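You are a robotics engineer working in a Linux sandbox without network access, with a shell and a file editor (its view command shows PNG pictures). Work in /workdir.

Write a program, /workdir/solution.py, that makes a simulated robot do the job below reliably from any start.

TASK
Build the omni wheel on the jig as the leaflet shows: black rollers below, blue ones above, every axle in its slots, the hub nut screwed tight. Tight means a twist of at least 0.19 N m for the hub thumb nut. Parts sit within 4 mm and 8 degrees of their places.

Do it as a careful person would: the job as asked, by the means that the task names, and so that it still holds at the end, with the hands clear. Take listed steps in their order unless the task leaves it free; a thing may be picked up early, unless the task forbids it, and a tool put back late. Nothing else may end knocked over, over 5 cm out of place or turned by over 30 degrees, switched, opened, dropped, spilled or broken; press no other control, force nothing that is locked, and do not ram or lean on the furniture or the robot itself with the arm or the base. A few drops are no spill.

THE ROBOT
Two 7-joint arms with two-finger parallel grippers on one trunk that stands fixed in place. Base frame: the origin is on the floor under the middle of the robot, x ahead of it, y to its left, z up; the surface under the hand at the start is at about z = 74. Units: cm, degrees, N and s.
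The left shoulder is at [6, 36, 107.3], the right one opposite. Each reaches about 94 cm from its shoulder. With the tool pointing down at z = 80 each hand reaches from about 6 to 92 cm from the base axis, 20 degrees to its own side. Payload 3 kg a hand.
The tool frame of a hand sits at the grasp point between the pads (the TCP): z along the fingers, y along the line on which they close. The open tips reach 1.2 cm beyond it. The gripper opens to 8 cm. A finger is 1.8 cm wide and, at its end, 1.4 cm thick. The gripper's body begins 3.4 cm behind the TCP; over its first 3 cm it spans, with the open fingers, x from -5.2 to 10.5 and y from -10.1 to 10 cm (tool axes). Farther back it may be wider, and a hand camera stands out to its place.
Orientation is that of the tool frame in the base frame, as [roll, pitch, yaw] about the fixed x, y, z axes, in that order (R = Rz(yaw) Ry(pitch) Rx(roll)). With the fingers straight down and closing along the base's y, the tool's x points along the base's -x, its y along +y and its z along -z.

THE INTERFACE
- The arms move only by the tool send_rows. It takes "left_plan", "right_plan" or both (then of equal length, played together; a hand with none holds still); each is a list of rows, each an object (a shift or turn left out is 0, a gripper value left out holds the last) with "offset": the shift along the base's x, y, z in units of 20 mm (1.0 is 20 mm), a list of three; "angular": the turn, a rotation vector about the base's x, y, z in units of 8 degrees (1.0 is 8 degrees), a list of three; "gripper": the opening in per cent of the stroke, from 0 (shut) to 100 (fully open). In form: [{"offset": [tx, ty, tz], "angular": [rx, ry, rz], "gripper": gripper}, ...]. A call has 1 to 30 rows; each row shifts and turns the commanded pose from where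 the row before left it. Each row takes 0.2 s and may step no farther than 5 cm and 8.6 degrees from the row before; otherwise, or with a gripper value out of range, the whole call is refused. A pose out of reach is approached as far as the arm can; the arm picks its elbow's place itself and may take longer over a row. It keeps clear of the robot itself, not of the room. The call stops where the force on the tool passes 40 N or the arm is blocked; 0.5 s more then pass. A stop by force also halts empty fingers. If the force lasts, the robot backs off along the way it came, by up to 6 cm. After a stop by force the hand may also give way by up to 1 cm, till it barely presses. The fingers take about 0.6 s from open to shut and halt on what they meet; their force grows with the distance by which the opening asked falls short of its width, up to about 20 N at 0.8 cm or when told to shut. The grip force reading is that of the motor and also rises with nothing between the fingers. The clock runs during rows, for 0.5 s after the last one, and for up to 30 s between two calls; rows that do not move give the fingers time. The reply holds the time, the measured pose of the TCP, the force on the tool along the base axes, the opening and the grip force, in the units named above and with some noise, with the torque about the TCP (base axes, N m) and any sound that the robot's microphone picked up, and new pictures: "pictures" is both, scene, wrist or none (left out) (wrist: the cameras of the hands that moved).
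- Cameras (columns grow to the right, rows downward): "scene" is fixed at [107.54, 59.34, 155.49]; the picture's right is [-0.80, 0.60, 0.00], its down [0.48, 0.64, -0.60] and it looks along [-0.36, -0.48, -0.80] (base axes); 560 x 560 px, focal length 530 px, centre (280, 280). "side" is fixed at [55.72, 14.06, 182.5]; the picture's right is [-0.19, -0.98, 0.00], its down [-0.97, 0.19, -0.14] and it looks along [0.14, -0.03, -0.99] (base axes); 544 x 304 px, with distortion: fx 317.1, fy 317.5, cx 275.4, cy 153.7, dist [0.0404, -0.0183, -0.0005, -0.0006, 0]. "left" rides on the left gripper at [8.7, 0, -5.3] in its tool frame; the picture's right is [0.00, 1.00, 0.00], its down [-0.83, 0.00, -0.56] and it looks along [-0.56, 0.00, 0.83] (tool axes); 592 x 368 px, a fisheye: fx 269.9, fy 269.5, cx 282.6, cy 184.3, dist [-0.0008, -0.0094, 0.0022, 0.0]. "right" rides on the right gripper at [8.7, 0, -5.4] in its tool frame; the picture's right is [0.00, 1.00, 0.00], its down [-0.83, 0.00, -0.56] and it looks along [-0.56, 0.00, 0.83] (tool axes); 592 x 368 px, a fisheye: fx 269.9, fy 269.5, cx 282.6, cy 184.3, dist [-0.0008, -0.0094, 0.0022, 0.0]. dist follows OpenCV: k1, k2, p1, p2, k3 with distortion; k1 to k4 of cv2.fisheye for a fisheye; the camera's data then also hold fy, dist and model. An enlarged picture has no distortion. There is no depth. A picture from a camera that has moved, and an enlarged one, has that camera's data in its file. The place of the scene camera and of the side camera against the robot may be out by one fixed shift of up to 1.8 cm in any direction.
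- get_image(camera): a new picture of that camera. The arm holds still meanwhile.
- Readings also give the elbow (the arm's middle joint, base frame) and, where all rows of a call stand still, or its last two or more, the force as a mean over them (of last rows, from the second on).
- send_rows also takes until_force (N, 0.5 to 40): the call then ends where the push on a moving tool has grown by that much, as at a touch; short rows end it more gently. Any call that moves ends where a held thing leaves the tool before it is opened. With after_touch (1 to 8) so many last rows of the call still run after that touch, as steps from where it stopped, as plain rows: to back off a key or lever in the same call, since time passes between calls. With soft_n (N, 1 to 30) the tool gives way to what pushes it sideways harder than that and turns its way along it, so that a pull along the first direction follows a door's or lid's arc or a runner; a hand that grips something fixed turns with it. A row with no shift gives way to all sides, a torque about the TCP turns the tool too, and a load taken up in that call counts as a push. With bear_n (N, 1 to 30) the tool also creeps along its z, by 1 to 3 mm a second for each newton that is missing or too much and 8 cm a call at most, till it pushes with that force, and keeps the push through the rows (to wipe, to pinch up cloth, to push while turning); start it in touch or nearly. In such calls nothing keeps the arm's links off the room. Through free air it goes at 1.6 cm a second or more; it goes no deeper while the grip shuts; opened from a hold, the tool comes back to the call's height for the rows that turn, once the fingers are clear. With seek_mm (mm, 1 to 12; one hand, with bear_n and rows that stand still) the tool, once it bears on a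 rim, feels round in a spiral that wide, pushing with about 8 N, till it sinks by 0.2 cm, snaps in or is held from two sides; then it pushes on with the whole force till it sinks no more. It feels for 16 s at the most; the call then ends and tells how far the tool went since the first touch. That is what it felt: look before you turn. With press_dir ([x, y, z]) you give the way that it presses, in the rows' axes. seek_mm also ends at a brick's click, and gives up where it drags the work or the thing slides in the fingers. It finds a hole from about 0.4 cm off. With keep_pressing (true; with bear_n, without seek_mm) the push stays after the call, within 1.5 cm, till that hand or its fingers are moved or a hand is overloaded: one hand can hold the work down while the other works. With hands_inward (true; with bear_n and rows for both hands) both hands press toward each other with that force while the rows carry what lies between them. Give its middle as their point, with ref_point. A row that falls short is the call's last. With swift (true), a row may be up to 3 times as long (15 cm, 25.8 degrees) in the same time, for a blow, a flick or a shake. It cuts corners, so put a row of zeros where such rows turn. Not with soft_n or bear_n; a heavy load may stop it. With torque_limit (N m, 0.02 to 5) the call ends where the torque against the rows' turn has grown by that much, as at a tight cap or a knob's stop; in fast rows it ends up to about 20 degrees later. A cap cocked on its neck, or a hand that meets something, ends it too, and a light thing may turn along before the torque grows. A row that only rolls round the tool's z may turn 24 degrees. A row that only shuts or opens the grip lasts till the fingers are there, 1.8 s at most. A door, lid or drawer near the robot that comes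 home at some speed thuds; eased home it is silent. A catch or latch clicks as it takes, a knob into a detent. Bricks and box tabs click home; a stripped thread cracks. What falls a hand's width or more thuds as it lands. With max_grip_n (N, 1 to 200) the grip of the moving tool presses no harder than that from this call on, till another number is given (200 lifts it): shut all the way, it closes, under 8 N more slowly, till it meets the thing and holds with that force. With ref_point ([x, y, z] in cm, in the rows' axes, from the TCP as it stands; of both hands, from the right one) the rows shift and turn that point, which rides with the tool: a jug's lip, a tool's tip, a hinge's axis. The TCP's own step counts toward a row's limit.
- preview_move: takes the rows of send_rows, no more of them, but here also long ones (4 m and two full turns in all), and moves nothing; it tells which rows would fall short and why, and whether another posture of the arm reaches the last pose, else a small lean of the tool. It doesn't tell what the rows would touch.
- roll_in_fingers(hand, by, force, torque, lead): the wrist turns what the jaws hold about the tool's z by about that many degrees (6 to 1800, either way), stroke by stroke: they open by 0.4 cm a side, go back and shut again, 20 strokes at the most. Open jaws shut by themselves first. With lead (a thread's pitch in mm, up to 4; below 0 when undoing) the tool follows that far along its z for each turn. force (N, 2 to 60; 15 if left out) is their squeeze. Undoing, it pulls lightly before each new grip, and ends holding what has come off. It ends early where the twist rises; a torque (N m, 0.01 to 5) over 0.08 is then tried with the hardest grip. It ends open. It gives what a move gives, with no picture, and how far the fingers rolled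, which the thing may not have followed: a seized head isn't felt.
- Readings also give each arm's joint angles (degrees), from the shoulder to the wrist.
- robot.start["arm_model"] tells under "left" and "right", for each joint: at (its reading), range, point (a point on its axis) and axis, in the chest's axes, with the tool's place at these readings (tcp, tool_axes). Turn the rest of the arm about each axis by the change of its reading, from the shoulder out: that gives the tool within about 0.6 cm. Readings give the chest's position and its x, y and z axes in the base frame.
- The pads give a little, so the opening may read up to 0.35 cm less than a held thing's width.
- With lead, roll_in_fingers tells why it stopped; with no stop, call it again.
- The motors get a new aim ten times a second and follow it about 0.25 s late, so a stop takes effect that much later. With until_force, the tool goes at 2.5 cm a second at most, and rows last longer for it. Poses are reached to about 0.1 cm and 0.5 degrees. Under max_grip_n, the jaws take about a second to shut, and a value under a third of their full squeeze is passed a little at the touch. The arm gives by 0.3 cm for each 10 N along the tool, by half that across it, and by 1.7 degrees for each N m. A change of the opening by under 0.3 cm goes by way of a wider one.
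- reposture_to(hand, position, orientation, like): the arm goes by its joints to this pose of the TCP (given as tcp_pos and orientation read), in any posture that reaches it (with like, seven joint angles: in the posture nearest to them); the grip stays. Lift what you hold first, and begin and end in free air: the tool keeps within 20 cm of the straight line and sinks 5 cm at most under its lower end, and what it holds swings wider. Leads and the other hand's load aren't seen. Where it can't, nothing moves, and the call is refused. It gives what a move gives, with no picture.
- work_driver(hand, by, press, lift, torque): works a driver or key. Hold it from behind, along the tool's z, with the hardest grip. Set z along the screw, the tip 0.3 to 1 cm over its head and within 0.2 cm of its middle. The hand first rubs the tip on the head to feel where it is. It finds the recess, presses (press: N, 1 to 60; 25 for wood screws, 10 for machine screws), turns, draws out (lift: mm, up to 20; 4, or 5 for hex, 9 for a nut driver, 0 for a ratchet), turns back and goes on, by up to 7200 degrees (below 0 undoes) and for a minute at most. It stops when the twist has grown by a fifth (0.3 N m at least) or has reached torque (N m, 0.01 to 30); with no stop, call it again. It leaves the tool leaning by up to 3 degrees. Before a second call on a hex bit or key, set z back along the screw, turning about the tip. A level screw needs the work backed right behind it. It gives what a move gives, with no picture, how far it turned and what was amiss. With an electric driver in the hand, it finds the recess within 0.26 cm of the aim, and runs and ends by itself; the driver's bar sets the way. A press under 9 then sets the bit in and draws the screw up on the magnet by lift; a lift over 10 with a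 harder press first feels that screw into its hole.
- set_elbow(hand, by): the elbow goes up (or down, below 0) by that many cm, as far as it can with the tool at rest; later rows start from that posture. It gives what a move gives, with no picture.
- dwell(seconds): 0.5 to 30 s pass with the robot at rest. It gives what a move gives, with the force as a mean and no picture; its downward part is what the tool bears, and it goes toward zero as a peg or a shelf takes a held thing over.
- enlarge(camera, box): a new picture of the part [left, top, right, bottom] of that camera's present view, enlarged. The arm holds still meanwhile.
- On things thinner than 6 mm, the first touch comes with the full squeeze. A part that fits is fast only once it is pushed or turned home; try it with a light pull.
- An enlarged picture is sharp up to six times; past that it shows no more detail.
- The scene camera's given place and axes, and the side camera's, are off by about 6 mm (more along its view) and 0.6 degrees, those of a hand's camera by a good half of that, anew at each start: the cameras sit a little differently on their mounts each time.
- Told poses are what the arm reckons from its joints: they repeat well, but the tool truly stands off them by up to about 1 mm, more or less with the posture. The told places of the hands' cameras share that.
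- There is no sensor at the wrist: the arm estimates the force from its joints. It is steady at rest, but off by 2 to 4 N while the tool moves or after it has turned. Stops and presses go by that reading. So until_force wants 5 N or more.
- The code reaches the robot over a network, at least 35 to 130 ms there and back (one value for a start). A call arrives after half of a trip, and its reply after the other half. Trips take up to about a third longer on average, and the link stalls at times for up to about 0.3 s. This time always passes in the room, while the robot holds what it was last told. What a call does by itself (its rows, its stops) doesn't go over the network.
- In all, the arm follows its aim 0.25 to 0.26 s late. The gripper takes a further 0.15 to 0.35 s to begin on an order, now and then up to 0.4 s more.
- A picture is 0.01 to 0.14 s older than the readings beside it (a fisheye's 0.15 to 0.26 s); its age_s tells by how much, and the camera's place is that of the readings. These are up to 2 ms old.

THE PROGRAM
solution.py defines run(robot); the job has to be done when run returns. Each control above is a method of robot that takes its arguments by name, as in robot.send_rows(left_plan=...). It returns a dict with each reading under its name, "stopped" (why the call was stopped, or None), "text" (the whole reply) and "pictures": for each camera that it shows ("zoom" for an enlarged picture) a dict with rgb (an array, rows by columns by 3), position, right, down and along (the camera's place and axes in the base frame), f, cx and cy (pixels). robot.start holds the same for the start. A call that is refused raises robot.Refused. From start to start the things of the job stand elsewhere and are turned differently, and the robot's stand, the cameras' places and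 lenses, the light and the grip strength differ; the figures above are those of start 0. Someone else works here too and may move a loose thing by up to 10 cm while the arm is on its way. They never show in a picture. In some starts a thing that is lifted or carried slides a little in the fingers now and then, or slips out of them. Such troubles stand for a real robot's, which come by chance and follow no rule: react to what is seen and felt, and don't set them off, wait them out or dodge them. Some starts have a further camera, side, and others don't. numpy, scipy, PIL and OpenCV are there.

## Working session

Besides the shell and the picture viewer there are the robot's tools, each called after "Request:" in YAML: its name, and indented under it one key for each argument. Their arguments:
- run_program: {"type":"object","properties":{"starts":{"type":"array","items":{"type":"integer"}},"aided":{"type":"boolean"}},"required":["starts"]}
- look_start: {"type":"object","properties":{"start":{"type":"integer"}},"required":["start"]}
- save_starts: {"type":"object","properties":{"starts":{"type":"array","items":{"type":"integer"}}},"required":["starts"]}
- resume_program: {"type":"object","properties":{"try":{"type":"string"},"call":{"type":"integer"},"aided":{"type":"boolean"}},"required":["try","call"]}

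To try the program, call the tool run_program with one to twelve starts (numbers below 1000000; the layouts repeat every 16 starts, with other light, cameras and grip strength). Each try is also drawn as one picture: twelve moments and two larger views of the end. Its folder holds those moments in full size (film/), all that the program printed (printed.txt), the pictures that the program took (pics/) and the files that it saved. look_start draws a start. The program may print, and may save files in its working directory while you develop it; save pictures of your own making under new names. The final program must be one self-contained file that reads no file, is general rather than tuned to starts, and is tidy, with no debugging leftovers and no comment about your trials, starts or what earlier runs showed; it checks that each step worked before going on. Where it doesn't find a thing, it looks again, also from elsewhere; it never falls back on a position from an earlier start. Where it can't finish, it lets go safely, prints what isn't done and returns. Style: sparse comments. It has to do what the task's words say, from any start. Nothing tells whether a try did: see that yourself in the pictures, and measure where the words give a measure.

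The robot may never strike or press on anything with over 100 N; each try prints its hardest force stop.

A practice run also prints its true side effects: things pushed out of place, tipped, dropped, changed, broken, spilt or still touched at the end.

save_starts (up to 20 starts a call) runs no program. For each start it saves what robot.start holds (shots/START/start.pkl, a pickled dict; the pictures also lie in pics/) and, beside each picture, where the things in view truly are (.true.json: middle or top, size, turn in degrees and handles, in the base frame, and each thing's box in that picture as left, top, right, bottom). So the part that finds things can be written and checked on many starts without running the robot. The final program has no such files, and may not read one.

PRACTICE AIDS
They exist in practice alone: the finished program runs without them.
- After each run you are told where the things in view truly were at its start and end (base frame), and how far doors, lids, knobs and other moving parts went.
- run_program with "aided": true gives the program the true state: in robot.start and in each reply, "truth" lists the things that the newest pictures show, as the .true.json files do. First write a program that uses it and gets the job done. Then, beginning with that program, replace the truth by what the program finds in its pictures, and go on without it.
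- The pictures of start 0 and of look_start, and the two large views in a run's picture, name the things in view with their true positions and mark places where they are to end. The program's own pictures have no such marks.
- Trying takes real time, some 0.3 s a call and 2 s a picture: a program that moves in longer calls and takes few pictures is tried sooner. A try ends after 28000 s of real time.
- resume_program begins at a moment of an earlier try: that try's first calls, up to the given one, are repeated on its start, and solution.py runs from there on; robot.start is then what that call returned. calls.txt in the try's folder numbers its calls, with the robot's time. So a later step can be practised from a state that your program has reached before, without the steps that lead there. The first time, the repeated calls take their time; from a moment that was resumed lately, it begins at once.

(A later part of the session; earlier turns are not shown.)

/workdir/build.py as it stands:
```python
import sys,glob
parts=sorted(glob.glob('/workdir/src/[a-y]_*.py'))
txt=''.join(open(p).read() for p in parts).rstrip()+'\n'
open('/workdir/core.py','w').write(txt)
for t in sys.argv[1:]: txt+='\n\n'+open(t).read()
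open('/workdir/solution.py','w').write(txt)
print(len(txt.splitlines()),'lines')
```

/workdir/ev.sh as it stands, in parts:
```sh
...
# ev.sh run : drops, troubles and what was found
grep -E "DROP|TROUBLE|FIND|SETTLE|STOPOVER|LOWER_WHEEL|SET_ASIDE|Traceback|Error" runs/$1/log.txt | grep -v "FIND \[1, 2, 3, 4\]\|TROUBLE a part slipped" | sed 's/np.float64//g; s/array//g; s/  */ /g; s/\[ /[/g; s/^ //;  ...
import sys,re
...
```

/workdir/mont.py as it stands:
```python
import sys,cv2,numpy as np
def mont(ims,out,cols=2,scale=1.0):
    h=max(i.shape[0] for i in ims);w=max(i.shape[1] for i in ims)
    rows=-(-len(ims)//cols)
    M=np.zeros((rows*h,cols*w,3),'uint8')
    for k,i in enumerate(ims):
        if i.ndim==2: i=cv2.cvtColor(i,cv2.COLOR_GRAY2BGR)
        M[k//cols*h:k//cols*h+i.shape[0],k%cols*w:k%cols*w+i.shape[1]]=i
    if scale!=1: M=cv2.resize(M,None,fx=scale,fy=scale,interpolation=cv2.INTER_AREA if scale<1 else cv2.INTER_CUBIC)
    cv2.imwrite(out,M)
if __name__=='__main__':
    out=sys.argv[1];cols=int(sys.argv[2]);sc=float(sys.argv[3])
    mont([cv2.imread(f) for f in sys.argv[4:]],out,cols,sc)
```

```bash
cd /workdir && ls runs/026_start410000/pics | tail -6; ls runs/026_start410000/pics | wc -l; F=""; for d in runs/026_start4100*; do F="$F $(ls $d/pics/*.png $d/pics/*.jpg 2>/dev/null | sort | tail -1)"; done; echo $F; python3 mont.py v/a.jpg 4 0.62 $F
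```

```text
508_zoom.json
508_zoom.png
512_zoom.json
512_zoom.png
519_zoom.json
519_zoom.png
272
runs/026_start410000/pics/519_zoom.png runs/026_start410001/pics/519_zoom.png runs/026_start410002/pics/726_zoom.png runs/026_start410003/pics/577_zoom.png runs/026_start410004/pics/538_zoom.png runs/026_start410005/pics/560_zoom.png runs/026_start410006/pics/534_zoom.png runs/026_start410007/pics/511_zoom.png runs/026_start410008/pics/504_zoom.png runs/026_start410009/pics/519_zoom.png runs/026_start410010/pics/529_zoom.png runs/026_start410011/pics/515_zoom.png
```

View /workdir/v/a.jpg

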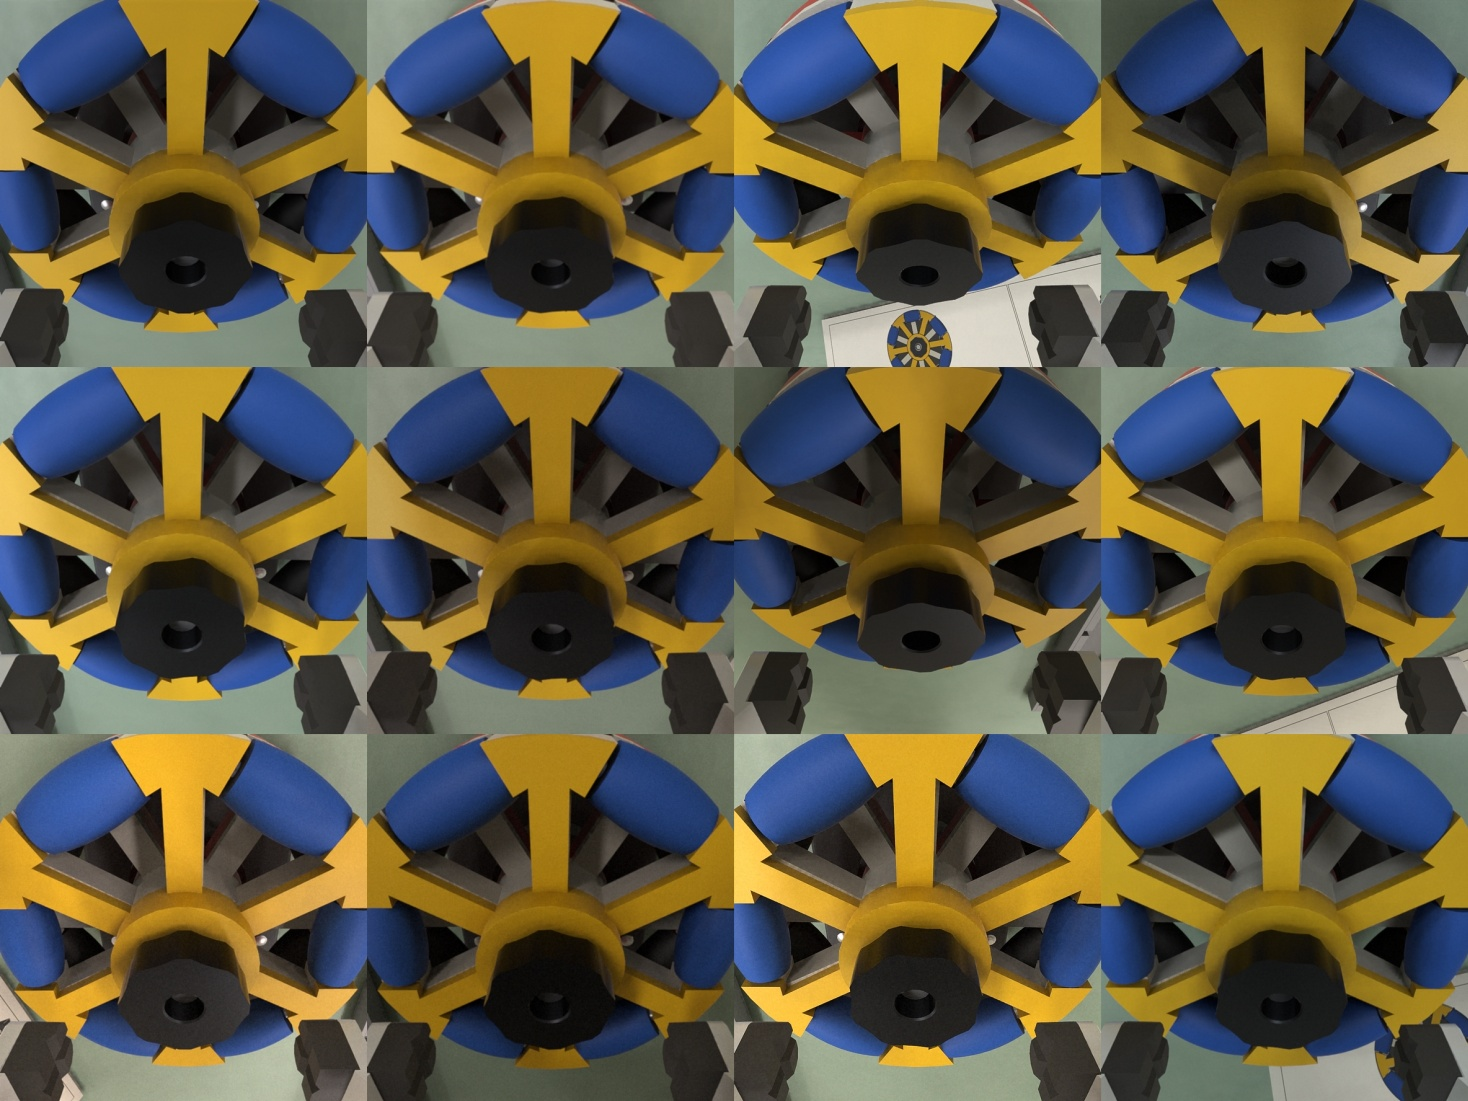

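```bash
cd /workdir && cp solution.py good_026.py && python3 build.py dev/log.py
```

```text
1689 lines
```

Request:
run_program:
  starts: [410000,520012,520013,520014,520015,520016,520018,520019,520024,520028,520029,520031]

```text
start 410000: the program ran to its end; ended at 918 s after 457 calls; force stops 0; side effects: none; picture: runs/027_start410000/film.png
truly, at the start (base frame, cm): wheel hub middle [77.6, 1.6, 78.3], turned 95.0 degrees; red spoke plate middle [85.3, 21.8, 74.7], turned 163.0 degrees; white spoke plate middle [85.6, -11.9, 75.2], turned -94.0 degrees; yellow cover plate middle [79.0, 40.6, 74.7], turned -91.0 degrees; black roller middle [62.0, 36.5, 75.6], turned -90.0 degrees; black roller middle [62.0, 31.9, 75.6], turned -90.0 degrees; black roller middle [62.0, 27.3, 75.6], turned -90.0 degrees; black roller middle [62.0, 22.7, 75.6], turned -90.0 degrees; black roller middle [62.0, 18.1, 75.6], turned -90.0 degrees; black roller middle [62.0, 13.5, 75.6], turned -90.0 degrees; blue roller middle [62.0, 4.5, 75.6], turned -90.0 degrees; blue roller middle [62.0, -0.1, 75.6], turned -90.0 degrees; blue roller middle [62.0, -4.7, 75.6], turned -90.0 degrees; blue roller middle [62.0, -9.3, 75.6], turned -90.0 degrees; blue roller middle [62.0, -13.9, 75.6], turned -90.0 degrees; blue roller middle [62.0, -18.5, 75.6], turned -90.0 degrees
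truly, at the end (base frame, cm): wheel hub middle [78.0, 9.0, 79.7], turned -152.0 degrees; red spoke plate middle [78.0, 9.0, 78.3], turned -32.0 degrees; white spoke plate middle [78.0, 9.0, 80.2], turned 149.0 degrees; yellow cover plate middle [78.0, 9.0, 82.2], turned -150.0 degrees; black roller middle [83.5, 5.6, 78.5], turned -31.0 degrees; black roller middle [77.8, 2.6, 78.5], turned -92.0 degrees; black roller middle [72.4, 6.0, 78.5], turned 28.0 degrees; black roller middle [78.1, 15.4, 78.5], turned 88.0 degrees; black roller middle [72.6, 12.3, 78.5], turned 148.0 degrees; black roller middle [83.6, 12.1, 78.5], turned 28.0 degrees; blue roller middle [81.3, 14.5, 81.0], turned 58.0 degrees; blue roller middle [81.1, 3.4, 81.0], turned 119.0 degrees; blue roller middle [74.9, 14.5, 81.0], turned 119.0 degrees; blue roller middle [84.4, 8.9, 81.0], turned -1.0 degrees; blue roller middle [71.7, 9.1, 81.0], turned 179.0 degrees; blue roller middle [74.8, 3.5, 81.0], turned -122.0 degrees
The wheel is built and its nut is tight.

start 520012: the program ran to its end; ended at 925 s after 460 calls; force stops 0; side effects: none; picture: runs/027_start520012/film.png
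truly, at the start (base frame, cm): wheel hub middle [86.8, -40.0, 78.3], turned -58.0 degrees; red spoke plate middle [80.2, 15.4, 74.7], turned -176.0 degrees; white spoke plate middle [80.5, -21.4, 75.2], turned -48.0 degrees; yellow cover plate middle [68.6, 33.1, 74.7], turned -94.0 degrees; black roller middle [62.0, 21.5, 75.6], turned -90.0 degrees; black roller middle [62.0, 16.9, 75.6], turned -90.0 degrees; black roller middle [62.0, 12.3, 75.6], turned -90.0 degrees; black roller middle [62.0, 7.7, 75.6], turned -90.0 degrees; black roller middle [62.0, 3.1, 75.6], turned -90.0 degrees; black roller middle [62.0, -1.5, 75.6], turned -90.0 degrees; blue roller middle [62.0, -10.5, 75.6], turned -90.0 degrees; blue roller middle [62.0, -15.1, 75.6], turned -90.0 degrees; blue roller middle [62.0, -19.7, 75.6], turned -90.0 degrees; blue roller middle [62.0, -24.3, 75.6], turned -90.0 degrees; blue roller middle [62.0, -28.9, 75.6], turned -90.0 degrees; blue roller middle [62.0, -33.5, 75.6], turned -90.0 degrees
truly, at the end (base frame, cm): wheel hub middle [78.0, -6.0, 79.7], turned 88.0 degrees; red spoke plate middle [78.0, -6.0, 78.3], turned -91.0 degrees; white spoke plate middle [78.0, -6.0, 80.2], turned -151.0 degrees; yellow cover plate middle [78.0, -6.0, 82.2], turned -150.0 degrees; black roller middle [83.5, -9.3, 78.5], turned -32.0 degrees; black roller middle [72.4, -9.0, 78.5], turned 29.0 degrees; black roller middle [78.1, 0.3, 78.5], turned 89.0 degrees; black roller middle [72.5, -2.8, 78.5], turned 148.0 degrees; black roller middle [83.6, -2.9, 78.5], turned 29.0 degrees; black roller middle [77.8, -12.4, 78.5], turned 89.0 degrees; blue roller middle [81.1, -11.6, 81.0], turned -61.0 degrees; blue roller middle [74.7, -11.5, 81.0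], turned 59.0 degrees; blue roller middle [71.7, -5.9, 81.0], turned 179.0 degrees; blue roller middle [74.9, -0.5, 81.0], turned -61.0 degrees; blue roller middle [84.4, -6.1, 81.0], turned 179.0 degrees; blue roller middle [81.3, -0.6, 81.0], turned -121.0 degrees
The wheel is built and its nut is tight.

start 520013: the program ran to its end; ended at 962 s after 486 calls; force stops 0; side effects: none; picture: runs/027_start520013/film.png
truly, at the start (base frame, cm): wheel hub middle [77.8, -28.5, 78.3], turned 116.0 degrees; red spoke plate middle [83.3, 19.4, 74.7], turned -177.0 degrees; white spoke plate middle [87.6, -11.2, 75.2], turned 126.0 degrees; yellow cover plate middle [83.7, 37.8, 74.7], turned -175.0 degrees; black roller middle [62.0, 31.5, 75.6], turned -90.0 degrees; black roller middle [62.0, 26.9, 75.6], turned -90.0 degrees; black roller middle [62.0, 22.3, 75.6], turned -90.0 degrees; black roller middle [62.0, 17.7, 75.6], turned -90.0 degrees; black roller middle [62.0, 13.1, 75.6], turned -90.0 degrees; black roller middle [62.0, 8.5, 75.6], turned -90.0 degrees; blue roller middle [62.0, -0.5, 75.6], turned -90.0 degrees; blue roller middle [62.0, -5.1, 75.6], turned -90.0 degrees; blue roller middle [62.0, -9.7, 75.6], turned -90.0 degrees; blue roller middle [62.0, -14.3, 75.6], turned -90.0 degrees; blue roller middle [62.0, -18.9, 75.6], turned -90.0 degrees; blue roller middle [62.0, -23.5, 75.6], turned -90.0 degrees
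truly, at the end (base frame, cm): wheel hub middle [78.0, 4.0, 79.7], turned -92.0 degrees; red spoke plate middle [78.0, 4.0, 78.3], turned -31.0 degrees; white spoke plate middle [78.0, 4.0, 80.2], turned 29.0 degrees; yellow cover plate middle [78.0, 4.0, 82.2], turned 150.0 degrees; black roller middle [83.4, 0.7, 78.5], turned -31.0 degrees; black roller middle [72.3, 0.9, 78.5], turned 29.0 degrees; black roller middle [78.1, 10.4, 78.5], turned 88.0 degrees; black roller middle [72.5, 7.3, 78.5], turned 149.0 degrees; black roller middle [83.6, 7.1, 78.5], turned 28.0 degrees; black roller middle [77.8, -2.4, 78.5], turned 89.0 degrees; blue roller middle [84.3, 3.9, 81.0], turned -1.0 degrees; blue roller middle [81.1, -1.6, 81.0], turned 119.0 degrees; blue roller middle [74.7, -1.6, 81.0], turned -121.0 degrees; blue roller middle [71.6, 4.1, 81.0], turned -1.0 degrees; blue roller middle [74.9, 9.5, 81.0], turned -61.0 degrees; blue roller middle [81.3, 9.4, 81.0], turned -120.0 degrees
The wheel is built and its nut is tight.

start 520014: the program ran to its end; ended at 1002 s after 502 calls; force stops 0; side effects: none; picture: runs/027_start520014/film.png
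truly, at the start (base frame, cm): wheel hub middle [87.2, -28.5, 78.3], turned 34.0 degrees; red spoke plate middle [82.4, 21.0, 74.7], turned -81.0 degrees; white spoke plate middle [84.1, -12.8, 75.2], turned -126.0 degrees; yellow cover plate middle [78.8, 40.4, 74.7], turned -98.0 degrees; black roller middle [62.0, 31.5, 75.6], turned -90.0 degrees; black roller middle [62.0, 26.9, 75.6], turned -90.0 degrees; black roller middle [62.0, 22.3, 75.6], turned -90.0 degrees; black roller middle [62.0, 17.7, 75.6], turned -90.0 degrees; black roller middle [62.0, 13.1, 75.6], turned -90.0 degrees; black roller middle [62.0, 8.5, 75.6], turned -90.0 degrees; blue roller middle [62.0, -0.5, 75.6], turned -90.0 degrees; blue roller middle [62.0, -5.1, 75.6], turned -90.0 degrees; blue roller middle [62.0, -9.7, 75.6], turned -90.0 degrees; blue roller middle [62.0, -14.3, 75.6], turned -90.0 degrees; blue roller middle [62.0, -18.9, 75.6], turned -90.0 degrees; blue roller middle [62.0, -23.5, 75.6], turned -90.0 degrees
truly, at the end (base frame, cm): wheel hub middle [78.0, 4.0, 79.7], turned -151.0 degrees; red spoke plate middle [78.0, 4.0, 78.3], turned 89.0 degrees; white spoke plate middle [78.0, 4.0, 80.2], turned 89.0 degrees; yellow cover plate middle [78.0, 4.0, 82.2], turned -150.0 degrees; black roller middle [83.5, 0.8, 78.5], turned -31.0 degrees; black roller middle [72.4, 0.9, 78.5], turned 29.0 degrees; black roller middle [78.0, 10.3, 78.5], turned 89.0 degrees; black roller middle [72.5, 7.2, 78.5], turned 149.0 degrees; black roller middle [83.5, 7.2, 78.5], turned 29.0 degrees; black roller middle [77.9, -2.4, 78.5], turned 89.0 degrees; blue roller middle [84.4, 3.9, 81.0], turned -1.0 degrees; blue roller middle [81.1, -1.6, 81.0], turned 120.0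 degrees; blue roller middle [74.7, -1.5, 81.0], turned 59.0 degrees; blue roller middle [71.6, 4.0, 81.0], turned -1.0 degrees; blue roller middle [74.9, 9.5, 81.0], turned -61.0 degrees; blue roller middle [81.2, 9.4, 81.0], turned -121.0 degrees
Setback: the red plate isn't where it was
The wheel is built and its nut is tight.

start 520015: the program ran to its end; ended at 928 s after 454 calls; force stops 0; side effects: none; picture: runs/027_start520015/film.png
truly, at the start (base frame, cm): wheel hub middle [85.7, -37.0, 78.3], turned -99.0 degrees; red spoke plate middle [76.1, 22.0, 74.7], turned -98.0 degrees; white spoke plate middle [79.5, -17.1, 75.2], turned -149.0 degrees; yellow cover plate middle [68.1, 39.9, 74.7], turned 90.0 degrees; black roller middle [62.0, 26.5, 75.6], turned -90.0 degrees; black roller middle [62.0, 21.9, 75.6], turned -90.0 degrees; black roller middle [62.0, 17.3, 75.6], turned -90.0 degrees; black roller middle [62.0, 12.7, 75.6], turned -90.0 degrees; black roller middle [62.0, 8.1, 75.6], turned -90.0 degrees; black roller middle [62.0, 3.5, 75.6], turned -90.0 degrees; blue roller middle [62.0, -5.5, 75.6], turned -90.0 degrees; blue roller middle [62.0, -10.1, 75.6], turned -90.0 degrees; blue roller middle [62.0, -14.7, 75.6], turned -90.0 degrees; blue roller middle [62.0, -19.3, 75.6], turned -90.0 degrees; blue roller middle [62.0, -23.9, 75.6], turned -90.0 degrees; blue roller middle [62.0, -28.5, 75.6], turned -90.0 degrees
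truly, at the end (base frame, cm): wheel hub middle [78.0, -1.0, 79.7], turned -33.0 degrees; red spoke plate middle [78.0, -1.0, 78.3], turned -151.0 degrees; white spoke plate middle [78.0, -1.0, 80.2], turned 89.0 degrees; yellow cover plate middle [78.0, -1.0, 82.2], turned 90.0 degrees; black roller middle [78.0, -7.4, 78.5], turned -92.0 degrees; black roller middle [72.5, 2.3, 78.5], turned -31.0 degrees; black roller middle [83.6, 2.1, 78.5], turned 29.0 degrees; black roller middle [78.1, 5.4, 78.5], turned 89.0 degrees; black roller middle [83.5, -4.3, 78.5], turned -31.0 degrees; black roller middle [72.4, -4.1, 78.5], turned 29.0 degrees; blue roller middle [81.1, -6.6, 81.0], turned -61.0 degrees; blue roller middle [74.9, 4.5, 81.0], turned 119.0 degrees; blue roller middle [74.7, -6.5, 81.0], turned 59.0 degrees; blue roller middle [71.6, -1.0, 81.0], turned -1.0 degrees; blue roller middle [81.3, 4.4, 81.0], turned -121.0 degrees; blue roller middle [84.4, -1.2, 81.0], turned 179.0 degrees
The wheel is built and its nut is tight.

start 520016: the program ran to its end; ended at 990 s after 572 calls; force stops 0; side effects: none; picture: runs/027_start520016/film.png
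truly, at the start (base frame, cm): wheel hub middle [77.6, 1.6, 78.3], turned 95.0 degrees; red spoke plate middle [85.3, 21.8, 74.7], turned 163.0 degrees; white spoke plate middle [85.6, -11.9, 75.2], turned -94.0 degrees; yellow cover plate middle [79.0, 40.6, 74.7], turned -91.0 degrees; black roller middle [62.0, 36.5, 75.6], turned -90.0 degrees; black roller middle [62.0, 31.9, 75.6], turned -90.0 degrees; black roller middle [62.0, 27.3, 75.6], turned -90.0 degrees; black roller middle [62.0, 22.7, 75.6], turned -90.0 degrees; black roller middle [62.0, 18.1, 75.6], turned -90.0 degrees; black roller middle [62.0, 13.5, 75.6], turned -90.0 degrees; blue roller middle [62.0, 4.5, 75.6], turned -90.0 degrees; blue roller middle [62.0, -0.1, 75.6], turned -90.0 degrees; blue roller middle [62.0, -4.7, 75.6], turned -90.0 degrees; blue roller middle [62.0, -9.3, 75.6], turned -90.0 degrees; blue roller middle [62.0, -13.9, 75.6], turned -90.0 degrees; blue roller middle [62.0, -18.5, 75.6], turned -90.0 degrees
truly, at the end (base frame, cm): wheel hub middle [78.0, 9.0, 79.7], turned -153.0 degrees; red spoke plate middle [78.0, 9.0, 78.3], turned -32.0 degrees; white spoke plate middle [78.0, 9.0, 80.2], turned 148.0 degrees; yellow cover plate middle [78.0, 9.0, 82.2], turned -150.0 degrees; black roller middle [83.4, 5.7, 78.5], turned -31.0 degrees; black roller middle [77.9, 2.6, 78.5], turned -92.0 degrees; black roller middle [72.4, 6.0, 78.5], turned 28.0 degrees; black roller middle [78.1, 15.3, 78.5], turned 88.0 degrees; black roller middle [72.5, 12.3, 78.5], turned 148.0 degrees; black roller middle [83.6, 12.0, 78.5], turned 29.0 degrees; blue roller middle [81.3, 14.4, 81.0], turned 58.0 degrees; blue roller middle [81.1, 3.4, 81.0], turned 119.0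 degrees; blue roller middle [74.9, 14.6, 81.0], turned 119.0 degrees; blue roller middle [84.4, 8.8, 81.0], turned -2.0 degrees; blue roller middle [71.7, 9.1, 81.0], turned 178.0 degrees; blue roller middle [74.8, 3.5, 81.0], turned -122.0 degrees
The wheel is built and its nut is tight.

start 520018: the program ran to its end; ended at 1267 s after 684 calls; force stops 0; side effects: none; picture: runs/027_start520018/film.png
truly, at the start (base frame, cm): wheel hub middle [85.5, -30.8, 78.3], turned -113.0 degrees; red spoke plate middle [82.6, 24.3, 74.7], turned 91.0 degrees; white spoke plate middle [84.9, -8.4, 75.2], turned -8.0 degrees; yellow cover plate middle [85.6, 43.1, 74.7], turned -94.0 degrees; black roller middle [67.0, 36.5, 75.6], turned -90.0 degrees; black roller middle [67.0, 31.9, 75.6], turned -90.0 degrees; black roller middle [67.0, 27.3, 75.6], turned -90.0 degrees; black roller middle [67.0, 22.7, 75.6], turned -90.0 degrees; black roller middle [67.0, 18.1, 75.6], turned -90.0 degrees; black roller middle [67.0, 13.5, 75.6], turned -90.0 degrees; blue roller middle [67.0, 4.5, 75.6], turned -90.0 degrees; blue roller middle [67.0, -0.1, 75.6], turned -90.0 degrees; blue roller middle [67.0, -4.7, 75.6], turned -90.0 degrees; blue roller middle [67.0, -9.3, 75.6], turned -90.0 degrees; blue roller middle [67.0, -13.9, 75.6], turned -90.0 degrees; blue roller middle [67.0, -18.5, 75.6], turned -90.0 degrees
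truly, at the end (base frame, cm): wheel hub middle [83.0, 9.0, 79.7], turned -32.0 degrees; red spoke plate middle [83.0, 8.9, 78.3], turned 30.0 degrees; white spoke plate middle [83.0, 8.9, 80.2], turned 150.0 degrees; yellow cover plate middle [83.0, 9.0, 82.2], turned -90.0 degrees; black roller middle [77.5, 5.8, 78.5], turned -150.0 degrees; black roller middle [77.6, 12.2, 78.5], turned 150.0 degrees; black roller middle [83.1, 15.3, 78.5], turned -90.0 degrees; black roller middle [83.1, 2.6, 78.5], turned -90.0 degrees; black roller middle [88.5, 5.8, 78.5], turned -30.0 degrees; black roller middle [88.5, 12.2, 78.5], turned 30.0 degrees; blue roller middle [89.4, 9.0, 81.0], turned -1.0 degrees; blue roller middle [86.2, 3.5, 81.0], turned -60.0 degrees; blue roller middle [79.7, 3.5, 81.0], turned 60.0 degrees; blue roller middle [76.7, 8.9, 81.0], turned 0.0 degrees; blue roller middle [79.9, 14.5, 81.0], turned -60.0 degrees; blue roller middle [86.3, 14.4, 81.0], turned -120.0 degrees
Setback: the cover isn't where it was
Setback: a part slipped from the right hand
The wheel is built and its nut is tight.

start 520019: the program ran to its end; ended at 307 s after 84 calls; force stops 0; side effects: none; picture: runs/027_start520019/film.png
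truly, at the start (base frame, cm): wheel hub middle [94.0, -42.3, 78.3], turned 25.0 degrees; red spoke plate middle [78.8, 8.1, 74.7], turned -34.0 degrees; white spoke plate middle [80.1, -23.5, 75.2], turned 54.0 degrees; yellow cover plate middle [75.6, 27.4, 74.7], turned -90.0 degrees; black roller middle [62.0, 21.5, 75.6], turned -90.0 degrees; black roller middle [62.0, 16.9, 75.6], turned -90.0 degrees; black roller middle [62.0, 12.3, 75.6], turned -90.0 degrees; black roller middle [62.0, 7.7, 75.6], turned -90.0 degrees; black roller middle [62.0, 3.1, 75.6], turned -90.0 degrees; black roller middle [62.0, -1.5, 75.6], turned -90.0 degrees; blue roller middle [62.0, -10.5, 75.6], turned -90.0 degrees; blue roller middle [62.0, -15.1, 75.6], turned -90.0 degrees; blue roller middle [62.0, -19.7, 75.6], turned -90.0 degrees; blue roller middle [62.0, -24.3, 75.6], turned -90.0 degrees; blue roller middle [62.0, -28.9, 75.6], turned -90.0 degrees; blue roller middle [62.0, -33.5, 75.6], turned -90.0 degrees
truly, at the end (base frame, cm): wheel hub middle [96.2, -47.3, 75.8], turned -20.0 degrees; red spoke plate middle [78.8, 8.1, 74.7], turned -34.0 degrees; white spoke plate middle [80.1, -23.5, 75.2], turned 54.0 degrees; yellow cover plate middle [75.6, 27.4, 74.7], turned -90.0 degrees; black roller middle [62.0, 21.5, 75.6], turned -90.0 degrees; black roller middle [62.0, 16.9, 75.6], turned -90.0 degrees; black roller middle [62.0, 12.3, 75.6], turned -90.0 degrees; black roller middle [62.0, 7.7, 75.6], turned -90.0 degrees; black roller middle [62.0, 3.1, 75.6], turned -90.0 degrees; black roller middle [62.0, -1.5, 75.6], turned -90.0 degrees; blue roller middle [62.0, -10.5, 75.6], turned -90.0 degrees; blue roller middle [62.0, -15.1, 75.6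], turned -90.0 degrees; blue roller middle [62.0, -19.7, 75.6], turned -90.0 degrees; blue roller middle [62.0, -24.3, 75.6], turned -90.0 degrees; blue roller middle [62.0, -28.9, 75.6], turned -90.0 degrees; blue roller middle [62.0, -33.5, 75.6], turned -90.0 degrees
Setback: the hub isn't where it was
Setback: the hub is out of reach
Setback: the hub is out of reach
Setback: the hub is out of reach
Setback: the hub is out of reach
Stopped: the hub is out of reach. Not done: hub, red plate, black rollers, white plate, blue rollers, cover, nut, tightening the nut.

start 520024: the program ran to its end; ended at 932 s after 472 calls; force stops 0; side effects: none; picture: runs/027_start520024/film.png
truly, at the start (base frame, cm): wheel hub middle [95.7, -37.2, 78.3], turned -147.0 degrees; red spoke plate middle [76.4, 11.2, 74.7], turned -65.0 degrees; white spoke plate middle [76.5, -26.0, 75.2], turned 77.0 degrees; yellow cover plate middle [73.0, 32.7, 74.7], turned 93.0 degrees; black roller middle [62.0, 21.5, 75.6], turned -90.0 degrees; black roller middle [62.0, 16.9, 75.6], turned -90.0 degrees; black roller middle [62.0, 12.3, 75.6], turned -90.0 degrees; black roller middle [62.0, 7.7, 75.6], turned -90.0 degrees; black roller middle [62.0, 3.1, 75.6], turned -90.0 degrees; black roller middle [62.0, -1.5, 75.6], turned -90.0 degrees; blue roller middle [62.0, -10.5, 75.6], turned -90.0 degrees; blue roller middle [62.0, -15.1, 75.6], turned -90.0 degrees; blue roller middle [62.0, -19.7, 75.6], turned -90.0 degrees; blue roller middle [62.0, -24.3, 75.6], turned -90.0 degrees; blue roller middle [62.0, -28.9, 75.6], turned -90.0 degrees; blue roller middle [62.0, -33.5, 75.6], turned -90.0 degrees
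truly, at the end (base frame, cm): wheel hub middle [78.0, -6.1, 79.7], turned -152.0 degrees; red spoke plate middle [78.0, -6.1, 78.3], turned -31.0 degrees; white spoke plate middle [78.0, -6.1, 80.2], turned 29.0 degrees; yellow cover plate middle [78.0, -6.0, 82.2], turned 30.0 degrees; black roller middle [83.5, -9.3, 78.5], turned -32.0 degrees; black roller middle [72.3, -9.1, 78.5], turned 29.0 degrees; black roller middle [78.1, 0.3, 78.5], turned 89.0 degrees; black roller middle [72.5, -2.8, 78.5], turned 149.0 degrees; black roller middle [83.6, -2.9, 78.5], turned 29.0 degrees; black roller middle [77.9, -12.4, 78.5], turned 89.0 degrees; blue roller middle [81.1, -11.6, 81.0], turned -61.0 degrees; blue roller middle [74.7, -11.6, 81.0], turned 59.0 degrees; blue roller middle [71.6, -5.9, 81.0], turned 178.0 degrees; blue roller middle [75.0, -0.5, 81.0], turned -61.0 degrees; blue roller middle [84.4, -6.1, 81.0], turned 179.0 degrees; blue roller middle [81.3, -0.6, 81.0], turned -121.0 degrees
The wheel is built and its nut is tight.

start 520028: the program ran to its end; ended at 869 s after 441 calls; force stops 0; side effects: none; picture: runs/027_start520028/film.png
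truly, at the start (base frame, cm): wheel hub middle [86.8, -40.0, 78.3], turned -58.0 degrees; red spoke plate middle [80.2, 15.4, 74.7], turned -176.0 degrees; white spoke plate middle [80.5, -21.4, 75.2], turned -48.0 degrees; yellow cover plate middle [68.6, 33.1, 74.7], turned -94.0 degrees; black roller middle [62.0, 21.6, 75.6], turned -90.0 degrees; black roller middle [62.0, 17.0, 75.6], turned -90.0 degrees; black roller middle [62.0, 12.4, 75.6], turned -90.0 degrees; black roller middle [62.0, 7.8, 75.6], turned -90.0 degrees; black roller middle [62.0, 3.2, 75.6], turned -90.0 degrees; black roller middle [62.0, -1.4, 75.6], turned -90.0 degrees; blue roller middle [62.0, -10.4, 75.6], turned -90.0 degrees; blue roller middle [62.0, -15.0, 75.6], turned -90.0 degrees; blue roller middle [62.0, -19.6, 75.6], turned -90.0 degrees; blue roller middle [62.0, -24.2, 75.6], turned -90.0 degrees; blue roller middle [62.0, -28.8, 75.6], turned -90.0 degrees; blue roller middle [62.0, -33.4, 75.6], turned -90.0 degrees
truly, at the end (base frame, cm): wheel hub middle [78.0, -6.0, 79.7], turned 89.0 degrees; red spoke plate middle [78.0, -6.0, 78.3], turned -90.0 degrees; white spoke plate middle [78.0, -6.0, 80.2], turned -151.0 degrees; yellow cover plate middle [78.0, -6.0, 82.2], turned -90.0 degrees; black roller middle [83.6, -9.2, 78.5], turned -31.0 degrees; black roller middle [72.4, -9.2, 78.5], turned 30.0 degrees; black roller middle [78.0, 0.4, 78.5], turned 90.0 degrees; black roller middle [72.5, -2.8, 78.5], turned 149.0 degrees; black roller middle [83.6, -2.8, 78.5], turned 29.0 degrees; black roller middle [77.9, -12.4, 78.5], turned 90.0 degrees; blue roller middle [81.1, -11.5, 81.0], turned -61.0 degrees; blue roller middle [74.7, -11.4, 81.0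], turned 59.0 degrees; blue roller middle [71.6, -5.8, 81.0], turned 179.0 degrees; blue roller middle [75.0, -0.4, 81.0], turned -61.0 degrees; blue roller middle [84.4, -6.1, 81.0], turned 179.0 degrees; blue roller middle [81.3, -0.6, 81.0], turned -121.0 degrees
The wheel is built and its nut is tight.

start 520029: the program ran to its end; ended at 949 s after 463 calls; force stops 0; side effects: none; picture: runs/027_start520029/film.png
truly, at the start (base frame, cm): wheel hub middle [77.8, -28.5, 78.3], turned 116.0 degrees; red spoke plate middle [83.3, 19.4, 74.7], turned -177.0 degrees; white spoke plate middle [87.6, -11.2, 75.2], turned 126.0 degrees; yellow cover plate middle [83.7, 37.8, 74.7], turned -175.0 degrees; black roller middle [62.0, 31.5, 75.6], turned -90.0 degrees; black roller middle [62.0, 26.9, 75.6], turned -90.0 degrees; black roller middle [62.0, 22.3, 75.6], turned -90.0 degrees; black roller middle [62.0, 17.7, 75.6], turned -90.0 degrees; black roller middle [62.0, 13.1, 75.6], turned -90.0 degrees; black roller middle [62.0, 8.5, 75.6], turned -90.0 degrees; blue roller middle [62.0, -0.5, 75.6], turned -90.0 degrees; blue roller middle [62.0, -5.1, 75.6], turned -90.0 degrees; blue roller middle [62.0, -9.7, 75.6], turned -90.0 degrees; blue roller middle [62.0, -14.3, 75.6], turned -90.0 degrees; blue roller middle [62.0, -18.9, 75.6], turned -90.0 degrees; blue roller middle [62.0, -23.5, 75.6], turned -90.0 degrees
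truly, at the end (base frame, cm): wheel hub middle [78.0, 4.0, 79.7], turned -91.0 degrees; red spoke plate middle [78.0, 4.0, 78.3], turned -31.0 degrees; white spoke plate middle [78.0, 4.0, 80.2], turned 29.0 degrees; yellow cover plate middle [78.0, 4.0, 82.2], turned 150.0 degrees; black roller middle [83.5, 0.7, 78.5], turned -31.0 degrees; black roller middle [72.4, 0.9, 78.5], turned 29.0 degrees; black roller middle [78.2, 10.4, 78.5], turned 89.0 degrees; black roller middle [72.6, 7.3, 78.5], turned 149.0 degrees; black roller middle [83.6, 7.1, 78.5], turned 28.0 degrees; black roller middle [77.8, -2.4, 78.5], turned 88.0 degrees; blue roller middle [74.9, 9.5, 81.0], turned 119.0 degrees; blue roller middle [84.4, 3.9, 81.0], turned -1.0 degrees; blue roller middle [81.1, -1.5, 81.0], turned 119.0 degrees; blue roller middle [74.8, -1.5, 81.0], turned -121.0 degrees; blue roller middle [71.6, 4.1, 81.0], turned -1.0 degrees; blue roller middle [81.3, 9.5, 81.0], turned -120.0 degrees
Setback: a part slipped from the left hand
The wheel is built and its nut is tight.

start 520031: the program ran to its end; ended at 1018 s after 504 calls; force stops 0; side effects: none; picture: runs/027_start520031/film.png
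truly, at the start (base frame, cm): wheel hub middle [85.7, -37.0, 78.3], turned -99.0 degrees; red spoke plate middle [76.1, 22.0, 74.7], turned -98.0 degrees; white spoke plate middle [79.5, -17.1, 75.2], turned -149.0 degrees; yellow cover plate middle [68.1, 39.9, 74.7], turned 90.0 degrees; black roller middle [62.0, 26.5, 75.6], turned -90.0 degrees; black roller middle [62.0, 21.9, 75.6], turned -90.0 degrees; black roller middle [62.0, 17.3, 75.6], turned -90.0 degrees; black roller middle [62.0, 12.7, 75.6], turned -90.0 degrees; black roller middle [62.0, 8.1, 75.6], turned -90.0 degrees; black roller middle [62.0, 3.5, 75.6], turned -90.0 degrees; blue roller middle [62.0, -5.5, 75.6], turned -90.0 degrees; blue roller middle [62.0, -10.1, 75.6], turned -90.0 degrees; blue roller middle [62.0, -14.7, 75.6], turned -90.0 degrees; blue roller middle [62.0, -19.3, 75.6], turned -90.0 degrees; blue roller middle [62.0, -23.9, 75.6], turned -90.0 degrees; blue roller middle [62.0, -28.5, 75.6], turned -90.0 degrees
truly, at the end (base frame, cm): wheel hub middle [78.0, -1.0, 79.7], turned 87.0 degrees; red spoke plate middle [78.0, -1.0, 78.3], turned -151.0 degrees; white spoke plate middle [78.0, -1.0, 80.2], turned 89.0 degrees; yellow cover plate middle [78.0, -1.0, 82.2], turned 89.0 degrees; black roller middle [77.8, -7.5, 78.5], turned -91.0 degrees; black roller middle [72.6, 2.3, 78.5], turned -31.0 degrees; black roller middle [83.6, 2.0, 78.5], turned 29.0 degrees; black roller middle [78.1, 5.3, 78.5], turned 89.0 degrees; black roller middle [83.5, -4.3, 78.5], turned -31.0 degrees; black roller middle [72.4, -4.1, 78.5], turned 29.0 degrees; blue roller middle [81.0, -6.6, 81.0], turned -61.0 degrees; blue roller middle [74.9, 4.5, 81.0], turned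 119.0 degrees; blue roller middle [74.7, -6.5, 81.0], turned 59.0 degrees; blue roller middle [71.6, -0.9, 81.0], turned -1.0 degrees; blue roller middle [81.3, 4.4, 81.0], turned -121.0 degrees; blue roller middle [84.3, -1.2, 81.0], turned 179.0 degrees
Setback: the hub isn't where it was
The wheel is built and its nut is tight.
```

```bash
cd /workdir && cp good_026.py solution.py && grep -v "SNAP" runs/027_start520019/log.txt | awk '$1>=28 && $1<=62' | sed 's/np.float64//g; s/array//g; s/  */ /g' | cut -c1-230; ls runs/027_start520019/*.jpg | tr '\n' ' ' | sed 's#runs/027_start520019/##g'
```

```text
 28 73.4 calibrate left 0.67 [-0.3 -0.16 -0.71 0.07 -0.02 -0.26] [ 61.94 10.02 74.03 -0.08 -0.05 -179.8 ]
 28 73.4 locate 4 red plate match 0.89 moved [-0.32 0.05 -0. ] [ 0.02 -0.06 -0.37] at [78.81 8.06 74. 0.01 -0.06 25.73]
 28 73.4 locate 2 cover match 0.88 moved [-0.66 -0.33 -0.06] [-0.15 0.18 0.22] at [75.47 27.38 73.94 -0.1 0.21 29.78]
 28 73.4 locate 2 jig match 0.74 moved [-0.34 0.05 -0.1 ] [0.06 0.06 0.27] at [78.03 -6.07 73.9 0.09 0. 90.3 ]
 28 73.4 locate 3 white plate match 0.87 moved [-0.36 0.05 0.02] [ 0.04 -0.07 -0.38] at [ 80.06 -23.58 74.02 0.04 -0.07 -5.92]
 28 73.4 locate 3 hub match 0.71 moved [-0.79 0.27 -0.02] [ 0.03 -0.07 0.08] at [ 93.92 -42.44 73.98 0.02 -0.07 23.95]
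 28 73.4 locate 3 nut match 0.86 moved [-0.57 0.11 -0.03] [ 0. 0.01 -0.22] at [ 74.7 -46.07 73.97 0. 0.01 8.1 ]
 28 73.4 route left [ 61. 62. 100. 0. -0. 19.7] h 100.0 cpu 0.05
 30 83.0 follow left 33 None {} err [0.09 0.04 0.02] [-0.1 -0.1 -0.1] w 8.0 F [ 2.1 -0.2 -0.3] T [ 0.22 0.14 -0.1 ] j3 9.3
 30 83.0 route right [ 75.2 -7.2 87.5 0. -0. -45. ] h 99.98 cpu 0.06
 31 89.1 follow right 27 8 {} err [0.02 0.04 0.02] [-0.08 0.18 0.12] w 8.0 F [ 1.5 0. -1. ] T [-0.02 0.17 0.06] j3 21.4
 32 89.1 locate 13 jig match 0.76 moved [-0.03 0.12 -0.11] [ 0.09 0.13 -0.63] at [78.01 -5.94 73.89 0.17 0.03 89.66]
 32 89.1 socket [ 78.01 -5.94 74. 0. 0. 179.66]
 32 89.1 plan None None cpu 0.0
 32 89.1 RELAY
 32 89.1 STOPOVER hub ('right', (8.67), 2.4, ([ 93.9, -42.4, 81.4, -3.2, -29.8, 133.1]), ([ 68. , -6. , 81.4, -30. , 0. , 19.2]))
 32 89.1 route right [ 91.9 -42.2 84.9 -3.2 -29.8 133.1] h 87.53 cpu 0.04
 33 98.3 follow right 28 4 {} err [0.09 0. 0.01] [-0.18 -0.08 -0.05] w 3.99 F [ 0.6 -1.1 -2.8] T [ 0.42 -0.38 -0.15] j3 33.5
 34 98.3 locate 14 hub match 0.0 moved [0. 0. 0.] [ 0. 0. -0.] at [ 93.92 -42.44 74. 0. 0. 23.95]
 34 98.3 TROUBLE the hub isn't where it was
 34 98.3 RECOVER
 35 100.7 follow right 7 None {} err [0.02 0.01 0.06] [-0.11 -0.05 -0.13] w 3.99 F [ 0.8 -0.1 -4. ] T [ 0.3 -0.6 -0.17] j3 35.7
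 35 100.7 route right [ 86. -37.2 92.1 -0. -0. -98.4] h 92.06 cpu 0.1
 37 109.4 follow right 37 8 {} err [ 0.03 -0.17 -0. ] [-0.08 -0.06 -0.12] w 8.0 F [-0.1 1.2 1.4] T [-0.1 0.06 -0.06] j3 7.7
 38 109.4 route right [ 85.3 -46.5 92.1 0. -0. 8.4] h 92.06 cpu 0.02
 39 113.8 follow right 18 8 {} err [-0.01 -0.07 -0.05] [ 0.07 -0.07 0.08] w 8.0 F [ 0.8 1.7 -2.8] T [-0.12 0.16 -0.15] j3 18.4
 40 113.8 FIND [15, 16] hub 0.06 edge 0.21 col 0.48 [ 98.04 -49.28 71.47 2.54 -20.2 15.43] cpu 6.66
 40 113.8 FIND [15, 16] hub lying 0.73 edge 0.73 col 0.93 [ 95.95 -47.79 74.03 -0.12 0.53 77.07] cpu 1.38
 40 113.8 route right [ 85.7 -44.1 87.6 -0. -0. -96.3] h 92.03 cpu 0.03
 41 127.1 follow right 22 8 {} err [-0.06 0.02 -0.04] [-0.11 0.17 0.01] w 8.0 F [0.5 0.4 0.5] T [0.04 0.4 0. ] j3 8.3
 42 127.1 route right [ 85.2 -47.8 87.6 0. -0. 6.3] h 87.56 cpu 0.04
 43 131.6 follow right 18 8 {} err [-0.01 -0.03 0.02] [-0.06 0.21 0.31] w 8.0 F [ 0. 0.9 -1. ] T [-0.02 -0.21 -0.15] j3 18.9
 44 131.6 SETTLE [17, 18] hub 0.78 edge 0.78 col 0.76 [ 95.11 -51.42 76.85 -68.04 85.97 53.77] cpu 2.52
 44 131.6 SITS search hub [ 48.58 1.35 103.57]
 44 131.6 plan None None cpu 0.0
 44 131.6 RELAY
 44 131.6 STOPOVER hub None
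 44 131.6 STOPOVER hub None
 44 131.6 TROUBLE the hub is out of reach
 44 131.6 RECOVER
 45 142.8 follow right 7 None {} err [-0.05 -0.05 -0.04] [-0.04 0.13 0.09] w 8.0 F [ 0.5 1. -1.5] T [ 0.08 -0.01 -0.1 ] j3 19.1
 45 142.8 route right [ 85.7 -41.4 92.1 -0. -0. -98.3] h 92.11 cpu 0.04
 46 147.7 follow right 21 8 {} err [ 0.02 -0.01 -0.03] [-0.36 0. 0.24] w 8.0 F [-0.3 1.9 1.6] T [-0.06 0.25 0.12] j3 5.6
 47 147.7 route right [ 84.6 -50.4 92.1 0. -0. 8.3] h 92.11 cpu 0.04
 48 152.1 follow right 18 8 {} err [-0.03 -0. 0.03] [-0.21 -0.06 -0.06] w 8.0 F [ 0.2 1.9 -0.4] T [-0.08 -0.03 0.02] j3 20.6
 49 152.1 FIND [19, 20] hub 0.03 edge 0.1 col 0.51 [ 96.22 -47.16 75.12 -18.65 -4.86 -41.2 ] cpu 7.58
 49 152.1 FIND [19, 20] hub lying 0.74 edge 0.74 col 0.91 [ 95.96 -47.83 74.03 -0.18 0.52 76.94] cpu 1.38
 49 152.1 route right [ 85.7 -44.1 87.6 -0. -0. -96.3] h 92.13 cpu 0.02
 50 166.3 follow right 22 8 {} err [-0.03 0.05 0.01] [-0.17 -0.11 -0.26] w 8.0 F [0.4 3.4 2.5] T [-0.28 0.15 0.14] j3 6.5
 51 166.3 route right [ 85.3 -47.8 87.6 0. -0. 6.3] h 87.56 cpu 0.03
 52 170.7 follow right 18 8 {} err [ 0.03 -0.05 0.02] [ 0. 0. -0.06] w 8.0 F [ 3. 1.5 -0.6] T [-0.1 0.35 -0.06] j3 17.3
 53 170.7 SETTLE [21, 22] hub 0.78 edge 0.78 col 0.79 [ 95.15 -51.39 76.85 -67.92 86.03 53.9 ] cpu 0.05
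 53 170.7 SITS search hub [ 48.57 1.35 103.52]
 53 170.7 plan None None cpu 0.0
 53 170.7 RELAY
 53 170.7 STOPOVER hub None
 53 170.7 STOPOVER hub None
 53 170.7 TROUBLE the hub is out of reach
 53 170.7 RECOVER
 54 179.2 follow right 7 None {} err [-0.01 -0.03 -0.02] [-0. 0. -0.04] w 8.0 F [ 0.5 -0.4 -1.4] T [ 0.31 0.04 -0.14] j3 17.5
 54 179.2 route right [ 85.7 -41.4 92.1 -0. -0. -98.3] h 92.11 cpu 0.02
 55 184.1 follow right 21 8 {} err [-0.01 0.11 0.04] [-0.03 -0.14 -0.08] w 8.0 F [0.7 1.3 0.2] T [-0.2 0.3 0.05] j3 8.5
 56 184.1 route right [ 84.6 -50.4 92.1 0. -0. 8.3] h 92.13 cpu 0.03
 57 188.5 follow right 18 8 {} err [-0.05 0.01 0.06] [ 0.07 -0.07 -0.08] w 8.0 F [0.5 0.5 0.1] T [-0.05 0.04 -0.28] j3 19.1
 58 188.5 FIND [23, 24] hub 0.06 edge 0.2 col 0.5 [ 97.49 -48.77 72.4 13.6 -26.84 -14.89] cpu 9.61
 58 188.5 FIND [23, 24] hub lying 0.74 edge 0.74 col 0.92 [ 95.96 -47.83 74.03 -0.25 0.45 77.08] cpu 1.41
 58 188.5 route right [ 85.7 -44.1 87.6 -0. -0. -96.3] h 92.15 cpu 0.02
 59 204.8 follow right 22 8 {} err [-0.04 -0.06 -0.05] [-0.11 0.17 0.04] w 8.0 F [0.3 1.3 0.2] T [-0.02 0.14 -0.06] j3 9.7
 60 204.8 route right [ 85.2 -47.8 87.6 0. -0. 6.3] h 87.55 cpu 0.03
 61 209.2 follow right 18 8 {} err [ 0.03 0.02 -0. ] [ 0.08 0.35 -0.16] w 8.0 F [ 0.8 0.6 -0.5] T [ 0.1 -0.19 -0.09] j3 19.8
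 62 209.2 SETTLE [25, 26] hub 0.62 edge 0.62 col 0.76 [ 95.11 -51.41 76.86 -68.16 85.91 53.67] cpu 2.44
 62 209.2 SITS search hub [ 48.57 1.36 103.61]
 62 209.2 plan None None cpu 0.0
 62 209.2 RELAY
 62 209.2 STOPOVER hub None
 62 209.2 STOPOVER hub None
 62 209.2 TROUBLE the hub is out of reach
 62 209.2 RECOVER
o002_fit.jpg o003_fit.jpg o004_fit.jpg o013_fit.jpg o014_fit.jpg o015_find.jpg o016_find.jpg o017_settle.jpg o018_settle.jpg o019_find.jpg o020_find.jpg o021_settle.jpg o022_settle.jpg o023_find.jpg o024_find.jpg o025_settle.jpg o026_settle.jpg o027_find.jpg o028_find.jpg o029_settle.jpg o030_settle.jpg o031_find.jpg o032_find.jpg o033_settle.jpg o034_settle.jpg 
```

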